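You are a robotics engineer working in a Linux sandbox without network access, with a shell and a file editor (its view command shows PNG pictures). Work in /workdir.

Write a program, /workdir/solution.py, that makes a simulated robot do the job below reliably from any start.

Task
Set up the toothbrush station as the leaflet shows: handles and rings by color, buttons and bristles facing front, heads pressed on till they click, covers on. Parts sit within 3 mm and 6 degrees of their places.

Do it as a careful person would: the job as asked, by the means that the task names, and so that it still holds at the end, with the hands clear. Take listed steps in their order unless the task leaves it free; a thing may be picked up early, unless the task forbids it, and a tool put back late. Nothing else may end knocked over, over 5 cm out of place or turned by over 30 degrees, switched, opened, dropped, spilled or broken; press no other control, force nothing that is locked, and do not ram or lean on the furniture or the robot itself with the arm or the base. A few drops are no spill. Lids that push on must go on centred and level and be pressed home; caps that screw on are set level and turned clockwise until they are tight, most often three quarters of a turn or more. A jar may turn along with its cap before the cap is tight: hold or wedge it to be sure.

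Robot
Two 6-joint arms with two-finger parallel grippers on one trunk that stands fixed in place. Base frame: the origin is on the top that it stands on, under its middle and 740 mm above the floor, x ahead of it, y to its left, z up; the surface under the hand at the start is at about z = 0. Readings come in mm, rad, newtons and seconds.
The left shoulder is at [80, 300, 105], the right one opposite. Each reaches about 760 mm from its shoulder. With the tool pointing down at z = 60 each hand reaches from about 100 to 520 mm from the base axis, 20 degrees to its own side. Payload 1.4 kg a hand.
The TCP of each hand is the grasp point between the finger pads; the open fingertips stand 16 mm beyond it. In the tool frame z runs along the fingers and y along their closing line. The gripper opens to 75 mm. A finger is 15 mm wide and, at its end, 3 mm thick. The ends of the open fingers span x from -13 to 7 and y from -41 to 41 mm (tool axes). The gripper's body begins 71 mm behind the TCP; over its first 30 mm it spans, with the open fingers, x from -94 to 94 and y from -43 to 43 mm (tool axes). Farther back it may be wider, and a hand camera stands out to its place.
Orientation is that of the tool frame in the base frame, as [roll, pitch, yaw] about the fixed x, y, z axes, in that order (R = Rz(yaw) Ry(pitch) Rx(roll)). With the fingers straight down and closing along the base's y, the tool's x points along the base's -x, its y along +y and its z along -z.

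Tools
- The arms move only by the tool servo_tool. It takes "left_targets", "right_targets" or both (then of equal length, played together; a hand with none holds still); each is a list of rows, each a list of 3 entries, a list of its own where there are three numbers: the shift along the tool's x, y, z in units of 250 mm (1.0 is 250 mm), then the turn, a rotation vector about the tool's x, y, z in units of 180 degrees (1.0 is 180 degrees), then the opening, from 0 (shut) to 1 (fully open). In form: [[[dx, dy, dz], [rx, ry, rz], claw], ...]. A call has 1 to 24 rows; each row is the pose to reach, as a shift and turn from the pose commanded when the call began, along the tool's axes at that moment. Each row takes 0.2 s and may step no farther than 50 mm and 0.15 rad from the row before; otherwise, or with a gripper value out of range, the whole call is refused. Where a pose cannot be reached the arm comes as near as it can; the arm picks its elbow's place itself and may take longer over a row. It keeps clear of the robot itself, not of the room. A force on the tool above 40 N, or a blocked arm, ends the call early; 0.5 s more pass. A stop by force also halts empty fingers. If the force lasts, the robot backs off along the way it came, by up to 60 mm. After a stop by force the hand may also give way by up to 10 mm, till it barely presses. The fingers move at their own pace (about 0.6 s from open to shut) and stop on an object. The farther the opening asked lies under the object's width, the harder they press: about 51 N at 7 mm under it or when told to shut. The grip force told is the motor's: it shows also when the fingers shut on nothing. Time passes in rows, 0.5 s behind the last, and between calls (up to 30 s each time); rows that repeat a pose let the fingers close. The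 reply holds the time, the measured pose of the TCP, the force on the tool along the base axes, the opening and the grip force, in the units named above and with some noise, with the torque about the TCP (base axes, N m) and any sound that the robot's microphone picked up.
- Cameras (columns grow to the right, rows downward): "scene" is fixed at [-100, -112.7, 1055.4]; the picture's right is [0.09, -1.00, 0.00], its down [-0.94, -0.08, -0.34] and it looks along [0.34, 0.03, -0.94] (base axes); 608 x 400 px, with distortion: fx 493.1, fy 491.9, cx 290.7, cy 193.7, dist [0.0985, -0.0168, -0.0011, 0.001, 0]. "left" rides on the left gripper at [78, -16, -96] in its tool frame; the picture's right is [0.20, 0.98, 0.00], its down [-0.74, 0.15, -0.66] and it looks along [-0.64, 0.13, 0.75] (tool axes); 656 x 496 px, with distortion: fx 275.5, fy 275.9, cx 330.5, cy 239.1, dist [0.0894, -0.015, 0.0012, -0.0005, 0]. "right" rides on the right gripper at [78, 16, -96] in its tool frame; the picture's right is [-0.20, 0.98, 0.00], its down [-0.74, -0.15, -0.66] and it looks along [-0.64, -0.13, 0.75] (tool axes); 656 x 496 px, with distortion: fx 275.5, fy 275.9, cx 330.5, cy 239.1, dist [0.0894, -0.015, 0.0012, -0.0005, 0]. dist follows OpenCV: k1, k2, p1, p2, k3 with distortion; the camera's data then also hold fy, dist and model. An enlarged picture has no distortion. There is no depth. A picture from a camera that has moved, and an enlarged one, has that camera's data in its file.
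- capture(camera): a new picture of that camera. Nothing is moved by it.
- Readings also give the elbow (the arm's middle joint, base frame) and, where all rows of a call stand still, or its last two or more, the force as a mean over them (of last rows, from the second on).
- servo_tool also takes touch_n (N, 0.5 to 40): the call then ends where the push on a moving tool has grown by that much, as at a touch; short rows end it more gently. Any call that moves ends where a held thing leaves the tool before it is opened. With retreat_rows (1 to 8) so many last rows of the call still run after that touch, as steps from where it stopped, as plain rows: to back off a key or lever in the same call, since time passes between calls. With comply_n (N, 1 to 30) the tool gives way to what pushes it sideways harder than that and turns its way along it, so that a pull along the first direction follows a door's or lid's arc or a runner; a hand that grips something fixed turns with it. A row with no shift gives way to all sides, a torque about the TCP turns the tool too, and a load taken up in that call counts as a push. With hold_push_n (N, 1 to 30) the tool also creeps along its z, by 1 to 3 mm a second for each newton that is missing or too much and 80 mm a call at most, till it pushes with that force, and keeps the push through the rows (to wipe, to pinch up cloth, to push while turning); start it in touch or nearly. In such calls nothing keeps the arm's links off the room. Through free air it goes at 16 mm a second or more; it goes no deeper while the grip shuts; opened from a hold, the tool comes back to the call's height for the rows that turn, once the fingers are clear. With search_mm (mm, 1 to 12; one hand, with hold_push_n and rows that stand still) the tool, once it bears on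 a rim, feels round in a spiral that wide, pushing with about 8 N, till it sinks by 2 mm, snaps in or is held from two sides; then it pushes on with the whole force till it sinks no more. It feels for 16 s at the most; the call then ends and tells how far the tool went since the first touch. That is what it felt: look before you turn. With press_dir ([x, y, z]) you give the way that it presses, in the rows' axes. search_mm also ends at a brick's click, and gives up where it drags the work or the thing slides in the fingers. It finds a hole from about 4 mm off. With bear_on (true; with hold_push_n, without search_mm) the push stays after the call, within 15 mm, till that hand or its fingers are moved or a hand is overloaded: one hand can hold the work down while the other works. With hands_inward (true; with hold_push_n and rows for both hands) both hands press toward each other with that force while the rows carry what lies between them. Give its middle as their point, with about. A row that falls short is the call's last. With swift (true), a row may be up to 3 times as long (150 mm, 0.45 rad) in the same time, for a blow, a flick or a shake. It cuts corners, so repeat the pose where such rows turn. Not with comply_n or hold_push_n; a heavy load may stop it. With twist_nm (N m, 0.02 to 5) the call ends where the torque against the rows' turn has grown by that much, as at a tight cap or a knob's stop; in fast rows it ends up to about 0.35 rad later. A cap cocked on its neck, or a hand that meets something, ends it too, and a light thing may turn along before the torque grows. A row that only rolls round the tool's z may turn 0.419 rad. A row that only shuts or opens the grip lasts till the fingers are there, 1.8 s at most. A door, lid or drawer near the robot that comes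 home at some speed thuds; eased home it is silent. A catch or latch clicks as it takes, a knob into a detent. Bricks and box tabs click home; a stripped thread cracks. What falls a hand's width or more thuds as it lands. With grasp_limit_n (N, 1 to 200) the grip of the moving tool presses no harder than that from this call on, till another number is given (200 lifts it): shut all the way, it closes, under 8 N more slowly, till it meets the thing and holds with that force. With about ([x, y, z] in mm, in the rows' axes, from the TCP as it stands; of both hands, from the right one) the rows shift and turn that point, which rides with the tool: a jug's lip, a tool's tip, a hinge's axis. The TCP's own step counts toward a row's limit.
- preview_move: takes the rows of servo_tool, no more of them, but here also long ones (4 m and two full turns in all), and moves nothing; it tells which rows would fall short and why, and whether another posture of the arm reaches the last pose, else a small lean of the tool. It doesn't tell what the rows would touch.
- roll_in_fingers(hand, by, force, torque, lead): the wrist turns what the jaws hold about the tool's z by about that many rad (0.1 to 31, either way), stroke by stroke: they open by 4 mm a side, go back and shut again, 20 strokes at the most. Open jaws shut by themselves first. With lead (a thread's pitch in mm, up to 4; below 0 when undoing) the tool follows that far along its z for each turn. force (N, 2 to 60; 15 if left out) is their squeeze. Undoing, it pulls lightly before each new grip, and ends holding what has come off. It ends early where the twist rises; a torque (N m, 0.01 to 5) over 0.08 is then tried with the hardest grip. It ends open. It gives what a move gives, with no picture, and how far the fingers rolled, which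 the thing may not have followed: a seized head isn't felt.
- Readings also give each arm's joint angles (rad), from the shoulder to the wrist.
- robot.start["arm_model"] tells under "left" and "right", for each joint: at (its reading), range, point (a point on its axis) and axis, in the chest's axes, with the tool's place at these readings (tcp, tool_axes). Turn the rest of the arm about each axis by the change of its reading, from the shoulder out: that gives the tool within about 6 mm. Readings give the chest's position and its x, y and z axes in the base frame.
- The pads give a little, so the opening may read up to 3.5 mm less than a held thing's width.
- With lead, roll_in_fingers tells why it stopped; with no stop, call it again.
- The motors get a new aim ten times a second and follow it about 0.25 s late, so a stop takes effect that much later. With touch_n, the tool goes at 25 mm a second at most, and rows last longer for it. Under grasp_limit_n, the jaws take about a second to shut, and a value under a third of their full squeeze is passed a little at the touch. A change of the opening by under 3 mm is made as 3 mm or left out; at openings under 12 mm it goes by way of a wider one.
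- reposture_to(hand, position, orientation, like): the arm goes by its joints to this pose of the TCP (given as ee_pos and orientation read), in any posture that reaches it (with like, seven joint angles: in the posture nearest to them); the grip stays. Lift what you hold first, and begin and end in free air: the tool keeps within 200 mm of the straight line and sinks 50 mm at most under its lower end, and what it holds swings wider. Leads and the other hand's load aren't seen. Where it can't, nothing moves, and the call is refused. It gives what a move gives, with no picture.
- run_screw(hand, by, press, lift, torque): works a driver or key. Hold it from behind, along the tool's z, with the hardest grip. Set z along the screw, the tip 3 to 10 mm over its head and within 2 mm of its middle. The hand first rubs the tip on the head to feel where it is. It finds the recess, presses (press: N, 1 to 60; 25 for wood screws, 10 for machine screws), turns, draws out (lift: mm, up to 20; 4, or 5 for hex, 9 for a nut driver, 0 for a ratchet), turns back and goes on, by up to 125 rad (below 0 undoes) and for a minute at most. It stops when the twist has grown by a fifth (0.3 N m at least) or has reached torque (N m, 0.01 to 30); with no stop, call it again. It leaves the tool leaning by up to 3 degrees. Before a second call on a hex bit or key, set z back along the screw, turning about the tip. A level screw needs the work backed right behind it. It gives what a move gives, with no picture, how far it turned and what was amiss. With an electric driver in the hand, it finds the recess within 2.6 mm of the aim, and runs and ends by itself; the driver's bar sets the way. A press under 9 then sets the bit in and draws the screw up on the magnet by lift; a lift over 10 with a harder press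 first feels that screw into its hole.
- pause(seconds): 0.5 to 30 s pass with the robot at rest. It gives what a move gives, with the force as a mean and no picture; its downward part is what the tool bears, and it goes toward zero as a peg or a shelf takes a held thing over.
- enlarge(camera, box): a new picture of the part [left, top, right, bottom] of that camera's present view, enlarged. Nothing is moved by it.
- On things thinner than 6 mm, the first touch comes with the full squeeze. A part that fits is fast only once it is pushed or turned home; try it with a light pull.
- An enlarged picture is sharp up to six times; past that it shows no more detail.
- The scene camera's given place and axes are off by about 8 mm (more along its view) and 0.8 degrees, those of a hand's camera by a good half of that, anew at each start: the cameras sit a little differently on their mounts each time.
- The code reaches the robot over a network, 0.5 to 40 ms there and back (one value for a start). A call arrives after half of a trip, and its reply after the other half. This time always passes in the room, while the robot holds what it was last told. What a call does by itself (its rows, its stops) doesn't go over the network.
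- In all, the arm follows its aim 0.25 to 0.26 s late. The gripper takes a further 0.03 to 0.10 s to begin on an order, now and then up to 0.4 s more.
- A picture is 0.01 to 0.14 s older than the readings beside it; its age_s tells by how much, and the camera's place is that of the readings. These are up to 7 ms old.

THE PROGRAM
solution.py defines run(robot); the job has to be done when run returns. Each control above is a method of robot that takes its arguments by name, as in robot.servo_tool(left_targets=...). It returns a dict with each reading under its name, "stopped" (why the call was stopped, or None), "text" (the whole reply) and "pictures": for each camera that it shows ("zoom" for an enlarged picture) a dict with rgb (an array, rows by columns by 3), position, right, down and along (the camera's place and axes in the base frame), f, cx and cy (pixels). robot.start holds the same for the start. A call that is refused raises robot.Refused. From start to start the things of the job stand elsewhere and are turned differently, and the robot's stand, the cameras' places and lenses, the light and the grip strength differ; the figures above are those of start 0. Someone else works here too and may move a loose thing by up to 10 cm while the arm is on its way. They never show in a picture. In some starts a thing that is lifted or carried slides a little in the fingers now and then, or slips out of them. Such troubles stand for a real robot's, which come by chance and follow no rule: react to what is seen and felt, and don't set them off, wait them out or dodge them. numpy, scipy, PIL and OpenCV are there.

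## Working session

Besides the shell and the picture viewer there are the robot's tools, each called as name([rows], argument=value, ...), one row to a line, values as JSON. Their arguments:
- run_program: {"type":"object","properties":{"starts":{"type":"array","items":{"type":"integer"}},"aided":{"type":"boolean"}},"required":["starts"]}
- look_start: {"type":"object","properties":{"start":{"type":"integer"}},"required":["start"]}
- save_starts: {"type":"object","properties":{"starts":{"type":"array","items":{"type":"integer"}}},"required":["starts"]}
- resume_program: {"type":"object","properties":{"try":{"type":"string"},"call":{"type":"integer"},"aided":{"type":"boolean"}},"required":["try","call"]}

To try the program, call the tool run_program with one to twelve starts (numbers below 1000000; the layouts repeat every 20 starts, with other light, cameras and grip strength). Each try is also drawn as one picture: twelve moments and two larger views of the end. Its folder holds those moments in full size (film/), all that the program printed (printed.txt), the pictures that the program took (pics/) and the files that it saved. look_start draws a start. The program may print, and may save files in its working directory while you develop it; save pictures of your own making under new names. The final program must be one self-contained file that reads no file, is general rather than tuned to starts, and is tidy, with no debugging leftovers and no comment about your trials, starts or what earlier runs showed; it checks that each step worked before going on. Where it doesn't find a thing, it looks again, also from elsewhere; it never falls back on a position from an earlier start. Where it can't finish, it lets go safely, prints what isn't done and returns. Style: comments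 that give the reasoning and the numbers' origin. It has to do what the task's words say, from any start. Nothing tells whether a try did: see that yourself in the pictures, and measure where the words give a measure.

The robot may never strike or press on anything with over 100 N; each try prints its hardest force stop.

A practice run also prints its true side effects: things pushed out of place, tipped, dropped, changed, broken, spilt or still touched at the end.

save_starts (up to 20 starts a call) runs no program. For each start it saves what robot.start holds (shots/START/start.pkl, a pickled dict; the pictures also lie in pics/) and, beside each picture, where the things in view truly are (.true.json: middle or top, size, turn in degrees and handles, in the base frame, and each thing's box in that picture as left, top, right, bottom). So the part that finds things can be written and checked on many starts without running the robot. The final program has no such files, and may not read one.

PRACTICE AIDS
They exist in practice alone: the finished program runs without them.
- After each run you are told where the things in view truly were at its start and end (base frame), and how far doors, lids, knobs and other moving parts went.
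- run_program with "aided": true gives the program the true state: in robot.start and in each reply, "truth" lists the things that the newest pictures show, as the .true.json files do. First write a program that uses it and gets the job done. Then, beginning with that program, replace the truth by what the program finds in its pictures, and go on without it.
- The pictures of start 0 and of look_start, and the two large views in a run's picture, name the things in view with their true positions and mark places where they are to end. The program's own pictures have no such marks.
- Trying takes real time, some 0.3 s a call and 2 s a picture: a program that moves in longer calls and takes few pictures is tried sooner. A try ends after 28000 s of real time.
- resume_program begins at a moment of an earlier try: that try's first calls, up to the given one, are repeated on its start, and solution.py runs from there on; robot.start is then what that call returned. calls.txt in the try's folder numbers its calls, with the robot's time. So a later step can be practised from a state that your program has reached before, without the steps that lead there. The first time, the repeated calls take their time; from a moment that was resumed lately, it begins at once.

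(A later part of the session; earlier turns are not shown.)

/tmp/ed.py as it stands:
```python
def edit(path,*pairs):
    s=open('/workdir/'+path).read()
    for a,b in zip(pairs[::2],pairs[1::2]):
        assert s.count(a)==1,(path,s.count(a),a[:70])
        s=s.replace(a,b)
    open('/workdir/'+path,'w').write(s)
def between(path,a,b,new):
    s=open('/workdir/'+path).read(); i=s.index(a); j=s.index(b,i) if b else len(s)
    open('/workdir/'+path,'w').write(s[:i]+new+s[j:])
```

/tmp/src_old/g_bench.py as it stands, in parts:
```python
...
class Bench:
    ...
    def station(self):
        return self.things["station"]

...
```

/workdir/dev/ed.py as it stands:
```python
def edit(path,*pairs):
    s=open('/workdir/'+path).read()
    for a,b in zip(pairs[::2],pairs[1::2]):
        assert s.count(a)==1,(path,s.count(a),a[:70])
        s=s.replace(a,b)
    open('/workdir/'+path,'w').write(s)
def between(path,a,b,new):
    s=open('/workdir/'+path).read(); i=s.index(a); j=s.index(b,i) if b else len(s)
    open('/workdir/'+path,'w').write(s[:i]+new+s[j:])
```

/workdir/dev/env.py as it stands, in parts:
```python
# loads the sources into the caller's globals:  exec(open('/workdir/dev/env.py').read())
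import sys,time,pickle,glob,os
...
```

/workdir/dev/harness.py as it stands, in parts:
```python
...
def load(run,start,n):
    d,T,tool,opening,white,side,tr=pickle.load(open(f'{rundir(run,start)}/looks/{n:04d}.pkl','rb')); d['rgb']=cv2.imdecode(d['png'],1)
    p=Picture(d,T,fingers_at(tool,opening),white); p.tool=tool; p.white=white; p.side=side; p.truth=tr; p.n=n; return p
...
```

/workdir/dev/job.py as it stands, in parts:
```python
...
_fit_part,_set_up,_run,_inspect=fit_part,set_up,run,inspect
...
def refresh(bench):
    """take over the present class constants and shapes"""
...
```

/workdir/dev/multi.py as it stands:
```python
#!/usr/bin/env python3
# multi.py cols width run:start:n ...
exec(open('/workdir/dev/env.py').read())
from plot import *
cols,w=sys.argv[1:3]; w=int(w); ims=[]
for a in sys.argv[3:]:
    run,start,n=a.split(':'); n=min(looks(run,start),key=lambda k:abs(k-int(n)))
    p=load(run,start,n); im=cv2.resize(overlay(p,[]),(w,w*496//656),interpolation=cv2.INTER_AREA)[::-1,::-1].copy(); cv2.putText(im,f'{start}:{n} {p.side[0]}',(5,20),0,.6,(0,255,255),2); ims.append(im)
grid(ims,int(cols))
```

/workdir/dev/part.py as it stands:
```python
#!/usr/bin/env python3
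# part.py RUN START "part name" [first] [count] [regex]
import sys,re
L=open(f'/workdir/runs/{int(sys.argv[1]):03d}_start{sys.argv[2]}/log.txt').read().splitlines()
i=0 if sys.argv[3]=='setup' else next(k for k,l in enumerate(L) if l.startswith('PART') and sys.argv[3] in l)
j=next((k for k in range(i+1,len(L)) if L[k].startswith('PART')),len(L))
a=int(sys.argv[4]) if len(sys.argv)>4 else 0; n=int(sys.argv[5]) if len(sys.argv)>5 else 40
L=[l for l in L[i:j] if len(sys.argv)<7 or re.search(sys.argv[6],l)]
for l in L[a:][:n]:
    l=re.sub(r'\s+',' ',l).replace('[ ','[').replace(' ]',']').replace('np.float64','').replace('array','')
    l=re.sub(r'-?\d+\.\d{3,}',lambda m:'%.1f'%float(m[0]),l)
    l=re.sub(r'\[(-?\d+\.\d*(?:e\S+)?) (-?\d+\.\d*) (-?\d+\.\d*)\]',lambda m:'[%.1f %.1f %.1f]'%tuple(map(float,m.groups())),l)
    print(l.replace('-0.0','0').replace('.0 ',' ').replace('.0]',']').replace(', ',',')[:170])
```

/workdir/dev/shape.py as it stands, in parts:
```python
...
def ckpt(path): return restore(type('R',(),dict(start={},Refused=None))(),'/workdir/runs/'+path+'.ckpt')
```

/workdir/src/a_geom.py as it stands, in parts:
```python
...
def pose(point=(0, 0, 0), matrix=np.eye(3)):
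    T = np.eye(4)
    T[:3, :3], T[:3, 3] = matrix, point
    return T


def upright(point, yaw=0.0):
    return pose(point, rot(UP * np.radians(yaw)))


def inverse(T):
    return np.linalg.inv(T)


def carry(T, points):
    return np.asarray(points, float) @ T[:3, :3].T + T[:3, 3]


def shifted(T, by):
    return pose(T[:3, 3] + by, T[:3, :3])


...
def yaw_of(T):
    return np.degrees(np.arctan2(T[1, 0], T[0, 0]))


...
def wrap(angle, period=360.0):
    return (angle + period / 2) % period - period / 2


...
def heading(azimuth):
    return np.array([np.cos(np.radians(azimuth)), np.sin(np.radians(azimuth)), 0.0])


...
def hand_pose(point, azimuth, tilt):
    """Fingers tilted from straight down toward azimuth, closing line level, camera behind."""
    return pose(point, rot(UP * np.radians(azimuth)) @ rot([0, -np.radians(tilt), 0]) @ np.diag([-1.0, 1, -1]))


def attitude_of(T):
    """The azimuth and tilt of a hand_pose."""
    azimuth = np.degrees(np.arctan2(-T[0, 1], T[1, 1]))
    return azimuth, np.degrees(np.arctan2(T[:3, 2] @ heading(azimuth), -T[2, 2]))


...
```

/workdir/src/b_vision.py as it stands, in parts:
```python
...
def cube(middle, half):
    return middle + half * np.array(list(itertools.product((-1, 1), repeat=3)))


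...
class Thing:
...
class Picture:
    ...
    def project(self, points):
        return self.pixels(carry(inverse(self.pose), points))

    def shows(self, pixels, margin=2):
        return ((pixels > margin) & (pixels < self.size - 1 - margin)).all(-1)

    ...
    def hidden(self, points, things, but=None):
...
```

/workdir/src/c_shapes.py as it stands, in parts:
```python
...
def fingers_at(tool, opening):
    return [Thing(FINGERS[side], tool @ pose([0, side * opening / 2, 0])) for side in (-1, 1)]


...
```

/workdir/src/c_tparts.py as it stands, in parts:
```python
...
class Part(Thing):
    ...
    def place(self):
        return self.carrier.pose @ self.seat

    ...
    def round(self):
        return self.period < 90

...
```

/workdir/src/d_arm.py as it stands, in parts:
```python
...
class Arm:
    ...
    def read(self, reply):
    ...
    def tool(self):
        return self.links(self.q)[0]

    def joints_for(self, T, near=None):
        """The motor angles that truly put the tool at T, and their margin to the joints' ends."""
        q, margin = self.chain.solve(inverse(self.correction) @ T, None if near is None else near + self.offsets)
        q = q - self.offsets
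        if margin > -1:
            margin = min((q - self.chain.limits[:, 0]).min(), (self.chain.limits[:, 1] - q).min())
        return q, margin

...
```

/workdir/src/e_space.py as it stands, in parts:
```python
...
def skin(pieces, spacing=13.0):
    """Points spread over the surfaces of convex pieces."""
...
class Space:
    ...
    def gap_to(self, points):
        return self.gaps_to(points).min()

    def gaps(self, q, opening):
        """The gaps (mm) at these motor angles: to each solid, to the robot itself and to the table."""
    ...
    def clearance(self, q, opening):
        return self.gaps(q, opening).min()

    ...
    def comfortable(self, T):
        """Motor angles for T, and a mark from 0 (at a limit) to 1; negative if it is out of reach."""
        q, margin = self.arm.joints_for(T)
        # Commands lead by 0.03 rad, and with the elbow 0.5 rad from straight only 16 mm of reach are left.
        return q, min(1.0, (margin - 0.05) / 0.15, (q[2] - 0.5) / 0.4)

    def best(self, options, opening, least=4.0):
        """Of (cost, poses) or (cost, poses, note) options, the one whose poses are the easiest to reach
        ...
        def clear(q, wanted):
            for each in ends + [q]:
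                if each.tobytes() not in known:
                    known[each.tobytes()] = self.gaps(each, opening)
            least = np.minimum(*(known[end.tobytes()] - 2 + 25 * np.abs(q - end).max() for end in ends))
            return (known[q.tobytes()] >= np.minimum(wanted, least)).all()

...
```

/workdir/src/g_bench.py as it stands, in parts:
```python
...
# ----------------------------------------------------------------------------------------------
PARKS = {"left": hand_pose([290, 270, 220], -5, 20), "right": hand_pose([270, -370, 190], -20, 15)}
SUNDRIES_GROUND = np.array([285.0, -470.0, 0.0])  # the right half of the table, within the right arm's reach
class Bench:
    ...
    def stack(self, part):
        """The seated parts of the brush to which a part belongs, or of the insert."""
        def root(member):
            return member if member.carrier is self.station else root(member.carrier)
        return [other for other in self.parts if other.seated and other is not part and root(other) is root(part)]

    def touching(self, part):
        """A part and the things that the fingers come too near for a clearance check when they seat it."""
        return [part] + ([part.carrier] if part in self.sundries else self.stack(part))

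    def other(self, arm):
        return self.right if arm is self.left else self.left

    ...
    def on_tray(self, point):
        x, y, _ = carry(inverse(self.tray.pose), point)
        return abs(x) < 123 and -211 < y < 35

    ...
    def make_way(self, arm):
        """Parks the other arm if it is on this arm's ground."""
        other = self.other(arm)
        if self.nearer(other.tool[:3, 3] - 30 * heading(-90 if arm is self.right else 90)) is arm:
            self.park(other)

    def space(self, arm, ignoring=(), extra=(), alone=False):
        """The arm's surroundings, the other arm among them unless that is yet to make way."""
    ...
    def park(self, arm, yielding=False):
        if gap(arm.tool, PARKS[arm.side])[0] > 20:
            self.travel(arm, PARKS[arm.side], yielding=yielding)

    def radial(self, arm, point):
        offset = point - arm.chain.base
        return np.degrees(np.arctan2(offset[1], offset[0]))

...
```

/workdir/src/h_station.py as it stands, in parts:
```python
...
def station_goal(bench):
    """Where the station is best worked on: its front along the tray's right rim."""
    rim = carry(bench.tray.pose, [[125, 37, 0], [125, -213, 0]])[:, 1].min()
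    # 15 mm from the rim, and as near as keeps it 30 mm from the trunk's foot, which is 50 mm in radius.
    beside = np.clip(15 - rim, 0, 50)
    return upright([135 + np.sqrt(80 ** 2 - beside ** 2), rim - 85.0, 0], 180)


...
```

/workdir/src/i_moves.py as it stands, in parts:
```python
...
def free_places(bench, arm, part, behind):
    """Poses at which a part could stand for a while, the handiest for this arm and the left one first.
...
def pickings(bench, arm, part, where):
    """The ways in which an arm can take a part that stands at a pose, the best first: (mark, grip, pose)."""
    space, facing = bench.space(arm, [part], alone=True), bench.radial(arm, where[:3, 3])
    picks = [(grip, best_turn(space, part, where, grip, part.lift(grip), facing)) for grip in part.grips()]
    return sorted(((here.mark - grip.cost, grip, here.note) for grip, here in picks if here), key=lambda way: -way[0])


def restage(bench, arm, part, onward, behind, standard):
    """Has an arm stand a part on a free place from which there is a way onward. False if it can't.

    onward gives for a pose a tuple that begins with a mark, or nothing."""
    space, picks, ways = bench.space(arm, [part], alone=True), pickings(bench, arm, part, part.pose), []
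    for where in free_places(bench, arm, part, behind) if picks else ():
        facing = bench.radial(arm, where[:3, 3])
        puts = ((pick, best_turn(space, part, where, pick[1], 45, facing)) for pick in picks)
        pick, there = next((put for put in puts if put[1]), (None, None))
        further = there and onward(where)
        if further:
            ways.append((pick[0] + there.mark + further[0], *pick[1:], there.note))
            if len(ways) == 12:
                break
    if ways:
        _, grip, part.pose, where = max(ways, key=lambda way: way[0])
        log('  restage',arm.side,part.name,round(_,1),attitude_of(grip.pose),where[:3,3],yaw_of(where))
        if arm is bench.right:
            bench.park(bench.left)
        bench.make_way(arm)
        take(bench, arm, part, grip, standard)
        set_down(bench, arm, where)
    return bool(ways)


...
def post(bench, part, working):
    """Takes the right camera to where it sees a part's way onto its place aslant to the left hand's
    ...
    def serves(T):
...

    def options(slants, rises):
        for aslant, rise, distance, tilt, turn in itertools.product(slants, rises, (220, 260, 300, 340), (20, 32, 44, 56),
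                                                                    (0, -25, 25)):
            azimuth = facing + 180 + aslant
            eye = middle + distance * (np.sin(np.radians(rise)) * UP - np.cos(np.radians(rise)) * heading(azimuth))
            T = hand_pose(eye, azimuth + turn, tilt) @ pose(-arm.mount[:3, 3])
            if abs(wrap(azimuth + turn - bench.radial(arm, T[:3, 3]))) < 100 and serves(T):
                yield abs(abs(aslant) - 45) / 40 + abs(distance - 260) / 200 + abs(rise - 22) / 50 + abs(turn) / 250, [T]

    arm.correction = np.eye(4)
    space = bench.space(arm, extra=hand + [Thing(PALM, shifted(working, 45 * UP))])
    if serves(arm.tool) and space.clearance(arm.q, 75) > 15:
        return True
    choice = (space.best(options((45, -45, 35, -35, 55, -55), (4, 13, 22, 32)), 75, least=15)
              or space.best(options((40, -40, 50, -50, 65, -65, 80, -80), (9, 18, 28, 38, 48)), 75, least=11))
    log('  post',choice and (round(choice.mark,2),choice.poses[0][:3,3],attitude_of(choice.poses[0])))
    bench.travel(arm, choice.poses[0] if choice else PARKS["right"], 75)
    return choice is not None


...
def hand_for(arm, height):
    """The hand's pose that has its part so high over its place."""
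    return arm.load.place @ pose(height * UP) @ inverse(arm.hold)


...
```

```bash
cd /workdir; ls -d runs/028_*/setup.ckpt | wc -l; ls -d runs/028_* | tr '\n' ' '; cat > dev/dry.py <<'E'
# geometry-only dry run from a setup checkpoint: dry.py ckpt[:seed] ...   (seed>0 shuffles loose parts like "someone else")
exec(open('/workdir/dev/env.py').read())
LOG=[]
def log(*a): LOG.append(' '.join(map(str,a)))
def checkpoint(*a): pass
def report(*a): pass
def _send(self,*a,**k): return None
def _set(self,q):
    self.q=self.motors=np.array(q); self.posted=False
    if self.load is not None: self.load.pose=self.tool@self.hold
def _follow(self,path,**k):
    if self.load is None: self.opening=self.claw*75
    fine=len(path)>0 and sys._getframe(1).f_code.co_name=='move'
    ign=[] if not fine or CUR[0] is None else B.touching(CUR[0])
    sp=B.space(self,ign); line=[self.q]+list(path); g=[sp.clearance(a+(b-a)*t,self.opening) for a,b in zip(line,line[1:]) for t in (.5,1)]
    if min(g)<(-1 if fine else 3): NOTE.append(f"{self.side[0]} {sys._getframe(2).f_code.co_name}<{sys._getframe(3).f_code.co_name} gap {min(g):.0f}")
    _set(self,path[-1])
def _nudge(self,goal,point=None,learn=True): _set(self,self.joints_for(goal,self.q)[0])
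def _grip(self,opening,**k):
    self.claw=opening/75
    if opening: self.load=None; self.opening=min(75,opening)
    else: self.opening=sys._getframe(1).f_locals['grip'].width-1
Arm.follow=_follow; Arm.nudge=_nudge; Arm.grip=_grip; Arm.relax=lambda s:None
Arm.press=lambda s,goal,f,p:(_nudge(s,hand_for(s,0)),setattr(s,'snapped',s.load.snaps))
def examine(*a): return 0.9
def look_round(*a): return None
def check_neighbours(*a): pass
def measure(b,part,*a):
    if b.left.load is not part: part.pose=part.place
    return .9,.9
def watch(bench,part,working):
    if not post(bench,part,working): NOTE.append('no post')
    return True
def search(bench,part,standard): part.lost=False; NOTE.append('search')
for arg in sys.argv[1:]:
    name,seed=(arg+':0').split(':')[:2]; B=ckpt(name+'/setup'); refresh(B); rng=np.random.default_rng(int(seed)); CUR=[None]; t0=time.time(); out=[]
    B.station.pose=station_goal(B)@upright(rng.normal(size=3)*[4,4,0]*(int(seed)>0),rng.normal()*1.5*(int(seed)>0))
    for a in B.arms: a.correction=np.eye(4); a.motors=a.q
    for part in B.parts:
        if part.pose is None: out.append('unfound '+part.name); part.seated=True; part.pose=part.place
    if int(seed):
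        for part in rng.choice(B.rings+B.covers+B.sundries,3,replace=False):
            for _ in range(200):
                T=upright(part.pose[:3,3]+heading(rng.uniform(0,360))*rng.uniform(40,100),yaw_of(part.pose)+rng.uniform(-40,40))
                if part not in B.sundries: T[2,3]=TRAY_FLOOR*B.on_tray(T[:3,3])
                if T[0,3]>150 and B.space(B.left,[part],alone=True).gap_to(carry(T,skin(part.pieces,6)))>6: part.pose=T; break
    for parts in B.steps:
      for _ in range(2):
        for part in parts:
            if part.seated: continue
            NOTE=[]; LOG.clear(); CUR[0]=part; why=_fit_part(B,part)
            NOTE+=[l.split()[1][0]+'-hop' for l in LOG if 'restage' in l]+[l[10:-4] for l in LOG if 'TROUBLE' in l]+['mark '+l.split()[1] for l in LOG if l.startswith('  plan') and float(l.split()[1])<1.5]
            if part in B.sundries and NOTE==['r-hop']: NOTE=[]
            if NOTE: out.append(part.name.replace(' of the','').replace(' brush','')+': '+', '.join(k+('x%d'%len(list(g))).replace('x1','') for k,g in itertools.groupby(NOTE)))
    print('==',arg,sum(p.seated for p in B.parts),f'{time.time()-t0:.0f}s |',' ; '.join(out)[:700],flush=True)
E
(python3 dev/dry.py 029_start2 029_start3 029_start4 029_start5 > /tmp/o1 2>&1 &  python3 dev/dry.py 029_start6 029_start7 029_start12 029_start13 > /tmp/o2 2>&1; wait); cat /tmp/o1 /tmp/o2
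```

```text
11
runs/028_start1 runs/028_start10 runs/028_start11 runs/028_start13 runs/028_start2 runs/028_start3 runs/028_start4 runs/028_start5 runs/028_start6 runs/028_start7 runs/028_start8 runs/028_start9 == 029_start2 20 89s | cover orange: no post, l-hop
== 029_start3 20 86s | drip insert: r-hop, l-hop
== 029_start4 20 73s | cover orange: l-hop
== 029_start5 20 121s | cover green: l-hop ; cover orange: l-hop ; floss: no post, r-hop, the right arm finds no clear way
== 029_start6 19 157s | cover pink: l-hop ; cover green: l-hop ; cover orange: l-hop ; drip insert: r-hop, l-hop ; toothpaste: r-hopx4, the right arm finds no clear wax4 ; toothpaste: r-hopx4, the right arm finds no clear wax4
== 029_start7 20 82s | cover orange: l-hop
== 029_start12 20 96s | cover orange: l-hop ; drip insert: r-hop, l-hop
== 029_start13 20 112s | cover blue: mark -0.21 ; cover green: l-hop ; cover orange: l-hop ; drip insert: r-hop, l-hop
```

```bash
cd /workdir; python3 - <<'E'
exec(open('/workdir/dev/ed.py').read())
edit('dev/dry.py','''for arg in sys.argv[1:]:''','''_travel=Bench.travel
def blockers(sp,q,op):
    g=sp.gaps(q,op); i=g.argmin(); return round(g[i],1),(sp.middles[i].round() if i<len(sp.solids) else ['own','camera','table'][i-len(sp.solids)])
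def travel(self,arm,goal,opening=None,yielding=False):
    try: _travel(self,arm,goal,opening,yielding)
    except Trouble:
        sp=self.space(arm); q,m=sp.comfortable(goal)
        if os.environ.get('V'): print('  NOWAY',arm.side,sys._getframe(1).f_code.co_name,arm.load and arm.load.name,'from',arm.tool[:3,3],np.round(attitude_of(arm.tool)),arm.q,blockers(sp,arm.q,arm.opening),'to',goal[:3,3],np.round(attitude_of(goal)),q,m,blockers(sp,q,arm.opening),'other',self.other(arm).tool[:3,3])
        raise
Bench.travel=travel
FROM=int(os.environ.get('FROM',0))
for arg in sys.argv[1:]:''','''    if int(seed):
''','''    for part in B.parts[:FROM]: part.pose=part.place; part.seated=True
    if int(seed):
''','''            for _ in range(200):''','''            for _ in range(200*(not part.seated)):''')
E
(V=1 FROM=16 python3 dev/dry.py 029_start6 > /tmp/o1 2>&1 &  V=1 FROM=16 python3 dev/dry.py 029_start5 > /tmp/o2 2>&1; wait); cat /tmp/o1 /tmp/o2 | cut -c1-420 | uniq
```

```text
  NOWAY right set_down toothpaste from [ 329.65 -333.43  119.6 ] [-2. 34.] [-0.15 -0.38  2.22  0.72  1.51 -0.12] (np.float64(25.0), array([215.,  -6.,  18.])) to [256.38 168.43 124.17] [30. 34.] [1.24 0.65 1.01 1.01 1.95 0.61] 1.0 (np.float64(-7.2), array([311., 227., 270.])) other [290. 270. 220.]
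  NOWAY right set_down toothpaste from [259.   -74.66 117.18] [90. 34.] [ 0.7  -0.15  2.04  0.85  1.13 -0.79] (np.float64(24.3), array([215.,  -6.,  18.])) to [256.28 168.91 124.18] [30. 34.] [1.24 0.66 1.   1.02 1.95 0.61] 1.0 (np.float64(-7.1), array([311., 227., 270.])) other [290. 270. 220.]
== 029_start6 19 100s | drip insert: r-hop, l-hop ; toothpaste: r-hopx4, the right arm finds no clear wax4 ; toothpaste: r-hopx4, the right arm finds no clear wax4
  NOWAY right set_down floss from [ 326.21 -429.98   87.73] [-27.  38.] [-0.46 -0.32  2.33  0.47  1.61  0.08] (np.float64(25.0), array([215.,   2.,  18.])) to [253.11 193.72  89.92] [45. 38.] [1.24 0.63 1.22 0.69 1.88 0.44] 1.0 (np.float64(2.7), array([312., 232., 270.])) other [290. 270. 220.]
== 029_start5 20 66s | floss: no post, r-hop, the right arm finds no clear way
```

```bash
cd /workdir; python3 - <<'E'
exec(open('/workdir/dev/ed.py').read())
edit('src/i_moves.py','''    space, picks, ways = bench.space(arm, [part], alone=True), pickings(bench, arm, part, part.pose), []
    for where in free_places(bench, arm, part, behind) if picks else ():
''','''    picks, ways = pickings(bench, arm, part, part.pose), []
    if not picks:
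        return False
    if arm is bench.right:
        bench.park(bench.left)
    space = bench.space(arm, [part], alone=arm is bench.left)
    for where in free_places(bench, arm, part, behind):
''','''        if arm is bench.right:
            bench.park(bench.left)
        bench.make_way(arm)
''','''        bench.make_way(arm)
''')
edit('src/g_bench.py','hand_pose([290, 270, 220], -5, 20)','hand_pose([280, 320, 230], 0, 20)')
edit('dev/dry.py','''    if not post(bench,part,working): NOTE.append('no post')
''','''    if not post(bench,part,working):
        NOTE.append('no post')
        if os.environ.get('V'):
            import pickle as P
            class Pk(P.Pickler):
                def persistent_id(s,o): return ('cls',o.__name__) if isinstance(o,type) and globals().get(o.__name__) is o else None
            spy=bench.left.robot
            for a in bench.arms: a.robot=None
            Pk(open(f'/workdir/runs/nopost_{name[-1]}.ckpt','wb')).dump((0,bench))
            for a in bench.arms: a.robot=spy
''')
E
(V=1 FROM=12 python3 dev/dry.py 029_start2 > /tmp/o1 2>&1 &  V=1 FROM=16 python3 dev/dry.py 029_start5 029_start6 > /tmp/o2 2>&1; wait); cat /tmp/o1 /tmp/o2 | cut -c1-420 | uniq; ls runs/nopost*
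```

```text
== 029_start2 20 55s | cover orange: no post, l-hop
== 029_start5 20 49s | 
== 029_start6 20 58s | drip insert: r-hop, l-hop
runs/nopost_2.ckpt
```

```bash
cd /workdir; cat > /tmp/t7.py <<'E'
exec(open('/workdir/dev/env.py').read())
b=ckpt('nopost_2'); part=b.left.load; working=hand_for(b.left,0); arm=b.right
print(part.name,part.place[:3,3],attitude_of(working),b.station.pose[:3,3])
points = carry(part.place, np.outer([part.entries[-1] - 12, part.entries[0] + 15], UP)); middle = points.mean(0)
way = np.vstack([cube(point, np.array([16, 16, 8])) for point in np.linspace(*points, 4)])
hand = fingers_at(working, 45) + [Thing(PALM + [CAMERAS["left"]], working)]
blockers = [other for other in b.parts if other.seated and other not in b.stack(part)]; facing = attitude_of(working)[0]
space = b.space(arm, extra=hand + [Thing(PALM, shifted(working, 45 * UP))]); C=collections.Counter(); ok=[]
for aslant, rise, distance, tilt, turn in itertools.product((35,-35,50,-50,65,-65,80,-80),(-5,9,20,32,45),(190,230,280,340),(8,20,32,44,56,68),(0,-25,25,45,-45)):
    azimuth = facing + 180 + aslant
    eye = middle + distance * (np.sin(np.radians(rise)) * UP - np.cos(np.radians(rise)) * heading(azimuth))
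    T = hand_pose(eye, azimuth + turn, tilt) @ pose(-arm.mount[:3, 3])
    lens = copy.copy(arm.lens); lens.pose, lens.hand = T @ arm.mount, fingers_at(T, 75) + [Thing(PALM, T)]
    if abs(wrap(azimuth + turn - b.radial(arm, T[:3, 3]))) >= 120: C['roll']+=1; continue
    if not lens.shows(lens.project(points), 40).all(): C['frame']+=1; continue
    if lens.hidden(way, []).any(): C['own hand']+=1; continue
    if lens.hidden(cube(middle, np.array([6, 6, 12])), blockers).any(): C['blocked']+=1; continue
    q,m=space.comfortable(T)
    if m<=0: C['reach']+=1; continue
    c=space.clearance(q,75)
    if c<11: C['clear']+=1; continue
    ok.append((aslant, rise, distance, tilt, turn,round(float(m),1),round(float(c))))
print(C,len(ok)); print(ok[::max(1,len(ok)//25)])
E
python3 /tmp/t7.py
```

```text
cover of the orange brush [ 102.74 -152.85  173.6 ] (np.float64(-90.00000005885387), np.float64(38.00000377442298)) [ 198.74 -118.35    0.  ]
Counter({'roll': 1725, 'frame': 1443, 'reach': 989, 'own hand': 592, 'clear': 24, 'blocked': 23}) 4
[(-35, 9, 190, 56, -25, 0.4, 18), (-50, 9, 230, 32, 45, 0.2, 23), (-65, 9, 230, 32, 45, 0.3, 20), (-80, 9, 230, 32, 45, 0.2, 14)]
```

```bash
cd /workdir; python3 - <<'E'
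exec(open('/workdir/dev/ed.py').read())
edit('src/i_moves.py','''    def options(slants, rises):
        for aslant, rise, distance, tilt, turn in itertools.product(slants, rises, (220, 260, 300, 340), (20, 32, 44, 56),
                                                                    (0, -25, 25)):
''','''    def options(*choices):
        for aslant, rise, distance, turn, tilt in itertools.product(*choices, (20, 32, 44, 56)):
''','''T[:3, 3]))) < 100 and serves(T)''','''T[:3, 3]))) < 120 and serves(T)''',
'''    choice = (space.best(options((45, -45, 35, -35, 55, -55), (4, 13, 22, 32)), 75, least=15)
              or space.best(options((40, -40, 50, -50, 65, -65, 80, -80), (9, 18, 28, 38, 48)), 75, least=11))
''','''    usual = (45, -45, 35, -35, 55, -55), (4, 13, 22, 32), (220, 260, 300, 340), (0, -25, 25)
    cramped = (35, -35, 50, -50, 65, -65, 80, -80), (0, 9, 18, 30, 45), (190, 230, 280, 340), (0, -25, 25, -45, 45)
    choice = space.best(options(*usual), 75, least=15) or space.best(options(*cramped), 75, least=12)
''')
E
(timeout 560 python3 dev/dry.py 029_start2:1 029_start2:2 029_start13:1 029_start13:2 028_start9:1 > /tmp/o1 2>&1 &  timeout 560 python3 dev/dry.py 029_start11:1 029_start6:1 029_start10:1 029_start12:2 029_start5:3 > /tmp/o2 2>&1; wait); cat /tmp/o1 /tmp/o2 | cut -c1-620
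```

```text
== 029_start2:1 20 105s | cover orange: l-hop
== 029_start2:2 20 88s | cover orange: l-hop
== 029_start13:1 19 143s | green ring: searchx3, the green ring can't be gripped where it standsx4 ; orange ring: mark 1.43 ; green ring: searchx4, the green ring can't be gripped where it standsx4 ; cover blue: mark -0.15 ; cover green: l-hop ; cover orange: l-hop ; drip insert: r-hop, l-hop ; toothpaste: no post
== 029_start11:1 19 152s | green ring: searchx3, the green ring can't be gripped where it standsx4 ; green ring: searchx4, the green ring can't be gripped where it standsx4 ; cover orange: l-hop
== 029_start6:1 19 154s | green ring: searchx3, the green ring can't be gripped where it standx4 ; green ring: searchx4, the green ring can't be gripped where it standx4 ; cover pink: l-hop ; cover green: l-hop ; cover orange: l-hop ; drip insert: r-hop, l-hop
== 029_start10:1 19 119s | green ring: searchx3, the green ring can't be gripped where it standsx4 ; green ring: searchx4, the green ring can't be gripped where it standsx4 ; cover orange: l-hop
== 029_start12:2 20 85s | cover orange: l-hop ; drip insert: r-hop, l-hop
```

```bash
cd /workdir; cat dev/moved.py | head -20; python3 dev/moved.py 28; python3 dev/moved.py 29;  python3 - <<'E'
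exec(open('/workdir/dev/ed.py').read())
edit('dev/dry.py','''part.pose=T; break''','''part.pose=T; os.environ.get('V') and print('  moved',part.name,carry(inverse(B.tray.pose),T[:3,3]).round(),T[:3,3].round()); break''')
E
V=1 FROM=4 timeout 20 python3 -u dev/dry.py 029_start10:1
```

```text
#!/usr/bin/env python3
# moved.py RUN [START..] : things that changed place while not in the fingers; slides in the fingers
exec(open('/workdir/dev/env.py').read())
run=sys.argv[1]
ds=sorted(glob.glob(f'/workdir/runs/{int(run):03d}_*'),key=lambda d:int(d.split('start')[1]))
for d in ds:
    start=d.split('start')[1]
    if len(sys.argv)>2 and start not in sys.argv[2:]: continue
    state={}; tools={}; out=[]; heldsince={}
    for n in looks(run,start):
        dd,T,tool,op,w,side,tr=pickle.load(open(f'{d}/looks/{n:04d}.pkl','rb')); tools[side]=(tool,op,n)
        for t in tr or []:
            name=t['name']; c=np.array(t['centre'])
            if 'cover' in name or 'head' in name:
                keys=[k for k in state if k.startswith(name)]
                k=min(keys,key=lambda k:np.linalg.norm(state[k][0]-c),default=None)
                if k is None or (np.linalg.norm(state[k][0]-c)>12): 
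                    state[f'{name}{len(keys)}']=(c,t['yaw'],t['tilt'],n)
                    if len(keys)>=4 and c[2]<(24 if 'cover' in name else 42) and np.linalg.norm(tool[:3,3]-c)>45: out.append(f'{n} {name.split()[-1]} new {c.round()} t{t["tilt"]}')
                    continue
== 1
38-60 toothbrush station [275 -80 18]->[214 -20 18] y-16->179 t0
678-680 drip insert [484 13 36]->[218 11 39] y-89->179 t1
== 2
36-55 toothbrush station [ 303 -217  18]->[ 226 -110  18] y-91->179 t0
== 3
28-44 toothbrush station [292 -64 18]->[209 -20 18] y164->-179 t0
739-741 drip insert [ 231 -451  51]->[445 -16 54] y-95->-31 t1
795-798 drip insert [491 32 43]->[211 13 40] y-90->-179 t0
919-921 rinsing tumbler [266  7 68]->[266  5 63] y-47->-47 t3
1110-1114 rinsing tumbler [266  4 63]->[267  8 67] y-48->-48 t2
1384-1386 rinsing tumbler [266  7 67]->[267  4 63] y-45->-45 t3
1429-1431 rinsing tumbler [265  6 67]->[266  3 63] y-45->-46 t2
1457-1459 rinsing tumbler [266  7 66]->[267  3 63] y-45->-45 t2
1476-1478 rinsing tumbler [266  7 66]->[267  3 63] y-45->-45 t3
1656-1658 rinsing tumbler [266  6 67]->[267  3 63] y-46->-46 t2
1794-1796 travel toothpaste [205  6 72]->[208  1 71] y1->1 t1
1818-1820 travel toothpaste [204  6 72]->[207 -1 71] y1->1 t2
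1820-1824 travel toothpaste [207 -1 71]->[206  5 72] y1->1 t1
1831-1833 travel toothpaste [205  5 73]->[208  0 71] y-1->0 t1
== 4
28-45 toothbrush station [ 282 -116  18]->[214 -19 18] y-120->-179 t0
== 5
33-49 toothbrush station [306 -85 18]->[232 -46 18] y103->171 t0
53-66 toothbrush station [232 -46 18]->[213 30 18] y171->178 t0
566-575 bristle cover2 [229 209 19]->[224 204 15] y-92->-84 t90
940-942 pink name ring [300 137 52]->[295 138 53] y-171->-170 t0
969-971 pink name ring [298 139 53]->[293 138 54] y-171->-171 t1
== 6
35-37 toothbrush station [277 -86 18]->[191 -57 18] y-78->-78 t0
41-60 toothbrush station [191 -57 18]->[222 31 18] y-78->177 t0
== 7
39-52 toothbrush station [267 -64 18]->[220 -16 18] y-175->177 t0
263-265 pink name ring [282 100  9]->[339 128  9] y-90->-91 t0
265-266 pink name ring [339 128  9]->[346 131  9] y-91->-91 t0
266-268 pink name ring [346 131  9]->[360 138  9] y-91->-94 t0
609 cover new [335 249 19] t0
742-744 drip insert [477 11 40]->[224 16 41] y-92->177 t1
925-928 floss pot [ 330 -437  61]->[285 165 64] y-90->-11 t2
947-949 floss pot [286 167 64]->[159 12 61] y-11->-72 t2
== 8

== 9
28-47 toothbrush station [ 246 -135  18]->[212 -20 18] y-83->179 t0
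693 cover new [316 189 19] t0
787-789 drip insert [212 10 29]->[213 10 24] y179->179 t1
926-929 floss pot [ 229 -564  59]->[294 165 64] y-31->76 t2
948-950 floss pot [297 165 64]->[155 10 59] y75->16 t2
== 10
45-52 toothbrush station [ 275 -108  18]->[225 -94 18] y153->149 t0
54-69 toothbrush station [225 -94 18]->[210 -17 18] y149->-177 t0
69-1397 bristle cover3 [223 108 19]->[228 107 19] y-90->-91 t0
== 11
41-61 toothbrush station [ 213 -154  18]->[229 -20 18] y-90->180 t0
370-372 pink name ring [428 22  5]->[387 -42  5] y-149->-148 t0
454-460 bristle cover0 [176 280 19]->[177 272 19] y-90->-89 t0
454-460 bristle cover1 [176 220 19]->[177 212 19] y-90->-90 t0
454-460 bristle cover2 [176 160 19]->[178 152 19] y-90->-89 t0
772 cover new [319 244 19] t0
765-779 bristle cover8 [316 245 66]->[319 244 61] y-88->-87 t3
832 cover new [278 132 19] t0
892-894 drip insert [446 44 40]->[233  8 42] y-88->-180 t1
904-906 drip insert [233  7 29]->[236  4 25] y179->179 t0
907-910 drip insert [236  4 25]->[234  8 29] y179->179 t0
915-917 drip insert [233  8 29]->[235  4 25] y179->179 t0
918-921 drip insert [235  4 25]->[231  9 29] y179->179 t1
998-1000 rinsing tumbler [283  8 66]->[286  5 63] y103->102 t3
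== 13
29-48 toothbrush station [198 -27 18]->[222 78 18] y-76->179 t0
50-62 toothbrush station [222 78 18]->[217 74 18] y179->180 t0
690 cover new [317 275 19] t0
== 1
29-51 toothbrush station [275 -80 18]->[213 -20 18] y-16->178 t0
712 cover new [313 224 19] t0
705-720 bristle cover8 [309 225 66]->[314 224 62] y-89->-89 t0
766 cover new [313 206 19] t0
758-775 bristle cover14 [308 206 66]->[314 205 62] y-89->-89 t0
850-852 drip insert [485 17 36]->[217 13 41] y-90->178 t1
998-1001 floss pot [ 308 -437  61]->[287 138 64] y26->91 t2
1022-1024 floss pot [289 142 63]->[155 11 60] y90->26 t2
1031-1033 floss pot [153 10 47]->[155  5 45] y23->23 t2
1034-1038 floss pot [155  5 45]->[154 11 46] y23->22 t1
== 2
36-55 toothbrush station [ 303 -217  18]->[ 227 -111  18] y-91->179 t0
806 cover new [309 154 19] t0
== 3
28-43 toothbrush station [292 -64 18]->[209 -22 18] y164->-179 t0
690-692 bristle cover0 [229 292 19]->[239 296 19] y-26->-15 t0
== 4
28-45 toothbrush station [ 282 -116  18]->[216 -17 18] y-120->180 t0
785 cover new [314 248 19] t0
826-829 drip insert [ 230 -459  52]->[495 16 57] y-86->-88 t0
850-852 drip insert [494 18 38]->[218 11 41] y-89->179 t1
869-871 drip insert [221  8 25]->[217 11 30] y179->180 t1
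882-884 drip insert [217 12 28]->[220  6 25] y-180->-180 t2
885-889 drip insert [220  6 25]->[216 12 28] y-180->179 t0
1067-1069 rinsing tumbler [272  9 67]->[273  6 63] y-39->-39 t2
1120-1122 rinsing tumbler [272  9 66]->[276  5 64] y-38->-38 t2
1122-1126 rinsing tumbler [276  5 64]->[272  8 65] y-38->-38 t2
1197-1199 rinsing tumbler [272  8 66]->[273  4 63] y-37->-36 t3
1199-1203 rinsing tumbler [273  4 63]->[272  9 66] y-36->-37 t3
1216-1218 rinsing tumbler [272  9 66]->[273  5 63] y-37->-37 t3
1229-1233 rinsing tumbler [273  5 63]->[272  9 66] y-37->-37 t3
== 5
33-50 toothbrush station [306 -85 18]->[234 -46 18] y103->176 t0
54-67 toothbrush station [234 -46 18]->[218 32 18] y176->179 t0
828 cover new [310 166 19] t0
877 cover new [318 181 19] t0
== 6
28-47 toothbrush station [277 -86 18]->[220 30 18] y-78->177 t0
550-552 bristle cover0 [225 330 19]->[216 331 20] y-90->-88 t3
575 cover new [302 167 19] t0
568-582 bristle cover4 [309 160 65]->[302 167 61] y-121->-118 t1
584-614 bristle cover4 [302 167 62]->[307 163 66] y-118->-121 t0
723-726 drip insert [ 245 -397  52]->[ 255 -124  55] y-95->0 t0
== 7
40-53 toothbrush station [267 -64 18]->[219 -15 18] y-175->177 t0
698 cover new [311 160 19] t0
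738-741 drip insert [ 231 -440  50]->[ 251 -165  52] y-90->-32 t1
== 8
34-55 toothbrush station [ 293 -147  18]->[209 -17 18] y-76->177 t0
510-519 blue name ring TILT 34 [312 153 14]
510-519 orange name ring [269 174  9]->[295 157  9] y-172->-170 t0
626-634 blue name ring [313 153 14]->[351 152  9] y-111->-76 t0
634 cover new [234 270 19] t0
634 cover new [249 208 19] t0
634 cover new [256 149 19] t0
626-634 orange name ring [296 157  9]->[322 160  9] y-170->-163 t0
657-663 blue name ring [348 150  9]->[330 143  9] y-77->-85 t0
657-663 bristle cover4 [233 271 19]->[232 278 19] y-82->-91 t0
657-663 bristle cover5 [247 209 19]->[237 214 19] y-79->-87 t0
663 cover new [236 154 19] t0
657-663 orange name ring [319 159  9]->[297 154  9] y-165->-174 t0
791-793 blue name ring TILT 22 [316 -77 153]
== 10
38-54 toothbrush station [ 275 -107  18]->[206 -16 18] y153->-176 t0
932 cover new [315 192 19] t0
972-975 drip insert [ 244 -435  50]->[473 23 51] y98->-119 t2
995-998 drip insert [474 27 39]->[207 19 39] y-118->-176 t1
1292-1295 floss pot [ 332 -432  61]->[270 149 60] y-89->-27 t1
1332-1334 floss pot [143  8 47]->[145  4 44] y-88->-88 t3
1335-1337 floss pot [145  4 44]->[144  7 48] y-88->-89 t1
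== 11
25-28 toothbrush station [ 213 -154  18]->[ 290 -159  18] y-90->-93 t0
72-91 toothbrush station [ 291 -159  18]->[229 -22 18] y-93->180 t0
908-916 bristle cover0 [178 280 19]->[185 279 19] y-90->-91 t0
908-916 bristle cover1 [177 220 19]->[184 219 19] y-91->-91 t0
908-916 bristle cover2 [177 160 19]->[183 159 19] y-91->-91 t0
== 12
28-37 toothbrush station [ 274 -131  18]->[ 219 -114  18] y-101->-102 t0
60-78 toothbrush station [ 220 -114  18]->[215 -17 18] y-102->180 t0
795 cover new [315 230 19] t0
798-978 bristle cover14 [315 230 19]->[317 225 19] y-118->-119 t0
969-986 bristle cover13 [310 229 55]->[315 226 60] y-120->-117 t1
1032-1034 drip insert [ 239 -430  52]->[ 256 -168  52] y-90->-29 t1
== 13
33-41 toothbrush station [198 -27 18]->[264 -77 18] y-76->-76 t0
53-73 toothbrush station [265 -77 18]->[211 77 18] y-76->-179 t0
568-570 bristle cover0 [176 382 19]->[183 383 23] y-90->-89 t23
570-573 bristle cover0 [183 383 23]->[176 381 19] y-89->-87 t0
811 cover new [283 239 19] t0
865 cover new [315 236 19] t0
821-929 bristle cover5 [284 240 63]->[291 232 65] y-114->-149 t2
814-938 bristle cover6 [283 239 19]->[292 233 19] y-115->-149 t0
980-982 drip insert [ 182 -363  52]->[251 -75 53] y-83->1 t1
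1030-1032 drip insert [470 299 49]->[211 108 44] y-88->-180 t1
1182-1184 floss pot [ 278 -348  63]->[296 -51 60] y-83->-3 t2
  moved toothpaste [520. -20.   2.] [ 367. -329.    2.]
  moved green ring [-144.  -64.    0.] [350. 337.   0.]
  moved orange ring [ -60. -129.    4.] [281. 256.   4.]
```

```bash
cd /workdir; python3 dev/part.py 29 13 "cover of the blue" 0 5; python3 dev/part.py 29 6 "cover of the pink" 0 5; python3 dev/part.py 28 5 "cover of the pink" 0 5;python3 dev/part.py 28 5 "cover of the blue" 0 5; cat > /tmp/t8.py <<'E'
exec(open('/workdir/dev/env.py').read())
for s,c,ns in ((13,'p11',(569,570)),(6,'p12',(551,552))):
    b=ckpt(f'029_start{s}/{c}'); print([p.pose[:3,3].round().tolist() for p in b.covers]); print('from',b.left.tool[:3,3])
    for n in ns:
        p=load(29,s,n); b.left.correction=np.eye(4); print(n,p.tool[:3,3],np.round(attitude_of(p.tool)),p.opening,b.left.joints_for(p.tool),[(t['centre'],t['tilt']) for t in p.truth if 'cover' in t['name']])
E
python3 /tmp/t8.py;  python3 dev/multi.py 2 656 29:6:551 29:13:569
```

```text
PART cover of the blue brush
 plan 0.4 ((180.0),(34.0)) ((-2.2),(34.6))
 round 2 of 2 [8.4 1.5 8.1] [0 -0.2 0.1] [0 0 0] 0.8 567
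 examine cover of the blue brush [187.3 378.9 10.3] -91.2 1.1 moved [-0.8 0.6 -0.4] [0 1 -1] 0.95 False 568
 examine cover of the blue brush [190.3 379.9 11.5] -93.2 1.3 moved [3 1.1 1.2] [0 0.2 -2] 0.33 True 570
PART cover of the pink brush
 plan -2.41 ((180.0),(38.0)) ((-2.0),(37.6))
 round 2 of 2 [3.6 0.7 2.6] [0 -0.2 0.1] [-0.7 -0.1 0] 0.3 549
 examine cover of the pink brush [218.4 333.5 5.2] -87.5 0.8 moved [-0.5 0.8 -0.4] [0 0.6 0.8] 0.99 False 550
 examine cover of the pink brush [217.5 331.1 4.9] -86.6 0.8 moved [-0.8 -2.4 -0.3] [0 0.1 0.9] 0.24 True 552
[[183.0, 258.0, 9.0], [187.0, 318.0, 11.0], [189.0, 378.0, 11.0], [184.0, 201.0, 5.0]]
from [127.78  49.48 231.6 ]Traceback (most recent call last):
  File "/workdir/dev/part.py", line 5, in <module>
    i=0 if sys.argv[3]=='setup' else next(k for k,l in enumerate(L) if l.startswith('PART') and sys.argv[3] in l)
                                     ~~~~^^^^^^^^^^^^^^^^^^^^^^^^^^^^^^^^^^^^^^^^^^^^^^^^^^^^^^^^^^^^^^^^^^^^^^^^
StopIteration
Traceback (most recent call last):
  File "/workdir/dev/part.py", line 5, in <module>
    i=0 if sys.argv[3]=='setup' else next(k for k,l in enumerate(L) if l.startswith('PART') and sys.argv[3] in l)
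                                     ~~~~^^^^^^^^^^^^^^^^^^^^^^^^^^^^^^^^^^^^^^^^^^^^^^^^^^^^^^^^^^^^^^^^^^^^^^^^
StopIteration
Traceback (most recent call last):
  File "/tmp/t8.py", line 5, in <module>
    p=load(29,s,n); b.left.correction=np.eye(4); print(n,p.tool[:3,3],np.round(attitude_of(p.tool)),p.opening,b.left.joints_for(p.tool),[(t['centre'],t['tilt']) for t in p.truth if 'cover' in t['name']])
  File "<string>", line 52, in load
FileNotFoundError: [Errno 2] No such file or directory: '/workdir/runs/029_start13/looks/0569.pkl'
```

```bash
cd /workdir; cat > /tmp/t8.py <<'E'
exec(open('/workdir/dev/env.py').read())
for s,c,ns in ((13,'p11',(567,568,570)),(6,'p12',(549,550,552)),(3,'p14',(689,690,692))):
    b=ckpt(f'029_start{s}/{c}')
    for n in ns:
        p=load(29,s,n); b.left.correction=np.eye(4); print(n,p.tool[:3,3],np.round(attitude_of(p.tool),1),p.opening,b.left.joints_for(p.tool)[0],[(t['centre'],t['tilt']) for t in p.truth if 'cover' in t['name'] and t['centre'][2]<50 and t['centre'][1]>240])
E
python3 /tmp/t8.py;  python3 dev/multi.py 4 400 29:6:549 29:6:550 29:13:567 29:13:568
```

```text
Traceback (most recent call last):
  File "/tmp/t8.py", line 5, in <module>
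    p=load(29,s,n); b.left.correction=np.eye(4); print(n,p.tool[:3,3],np.round(attitude_of(p.tool),1),p.opening,b.left.joints_for(p.tool)[0],[(t['centre'],t['tilt']) for t in p.truth if 'cover' in t['name'] and t['centre'][2]<50 and t['centre'][1]>240])
                                                                                                      ^^^^^^^^^
AttributeError: 'Picture' object has no attribute 'opening'
```

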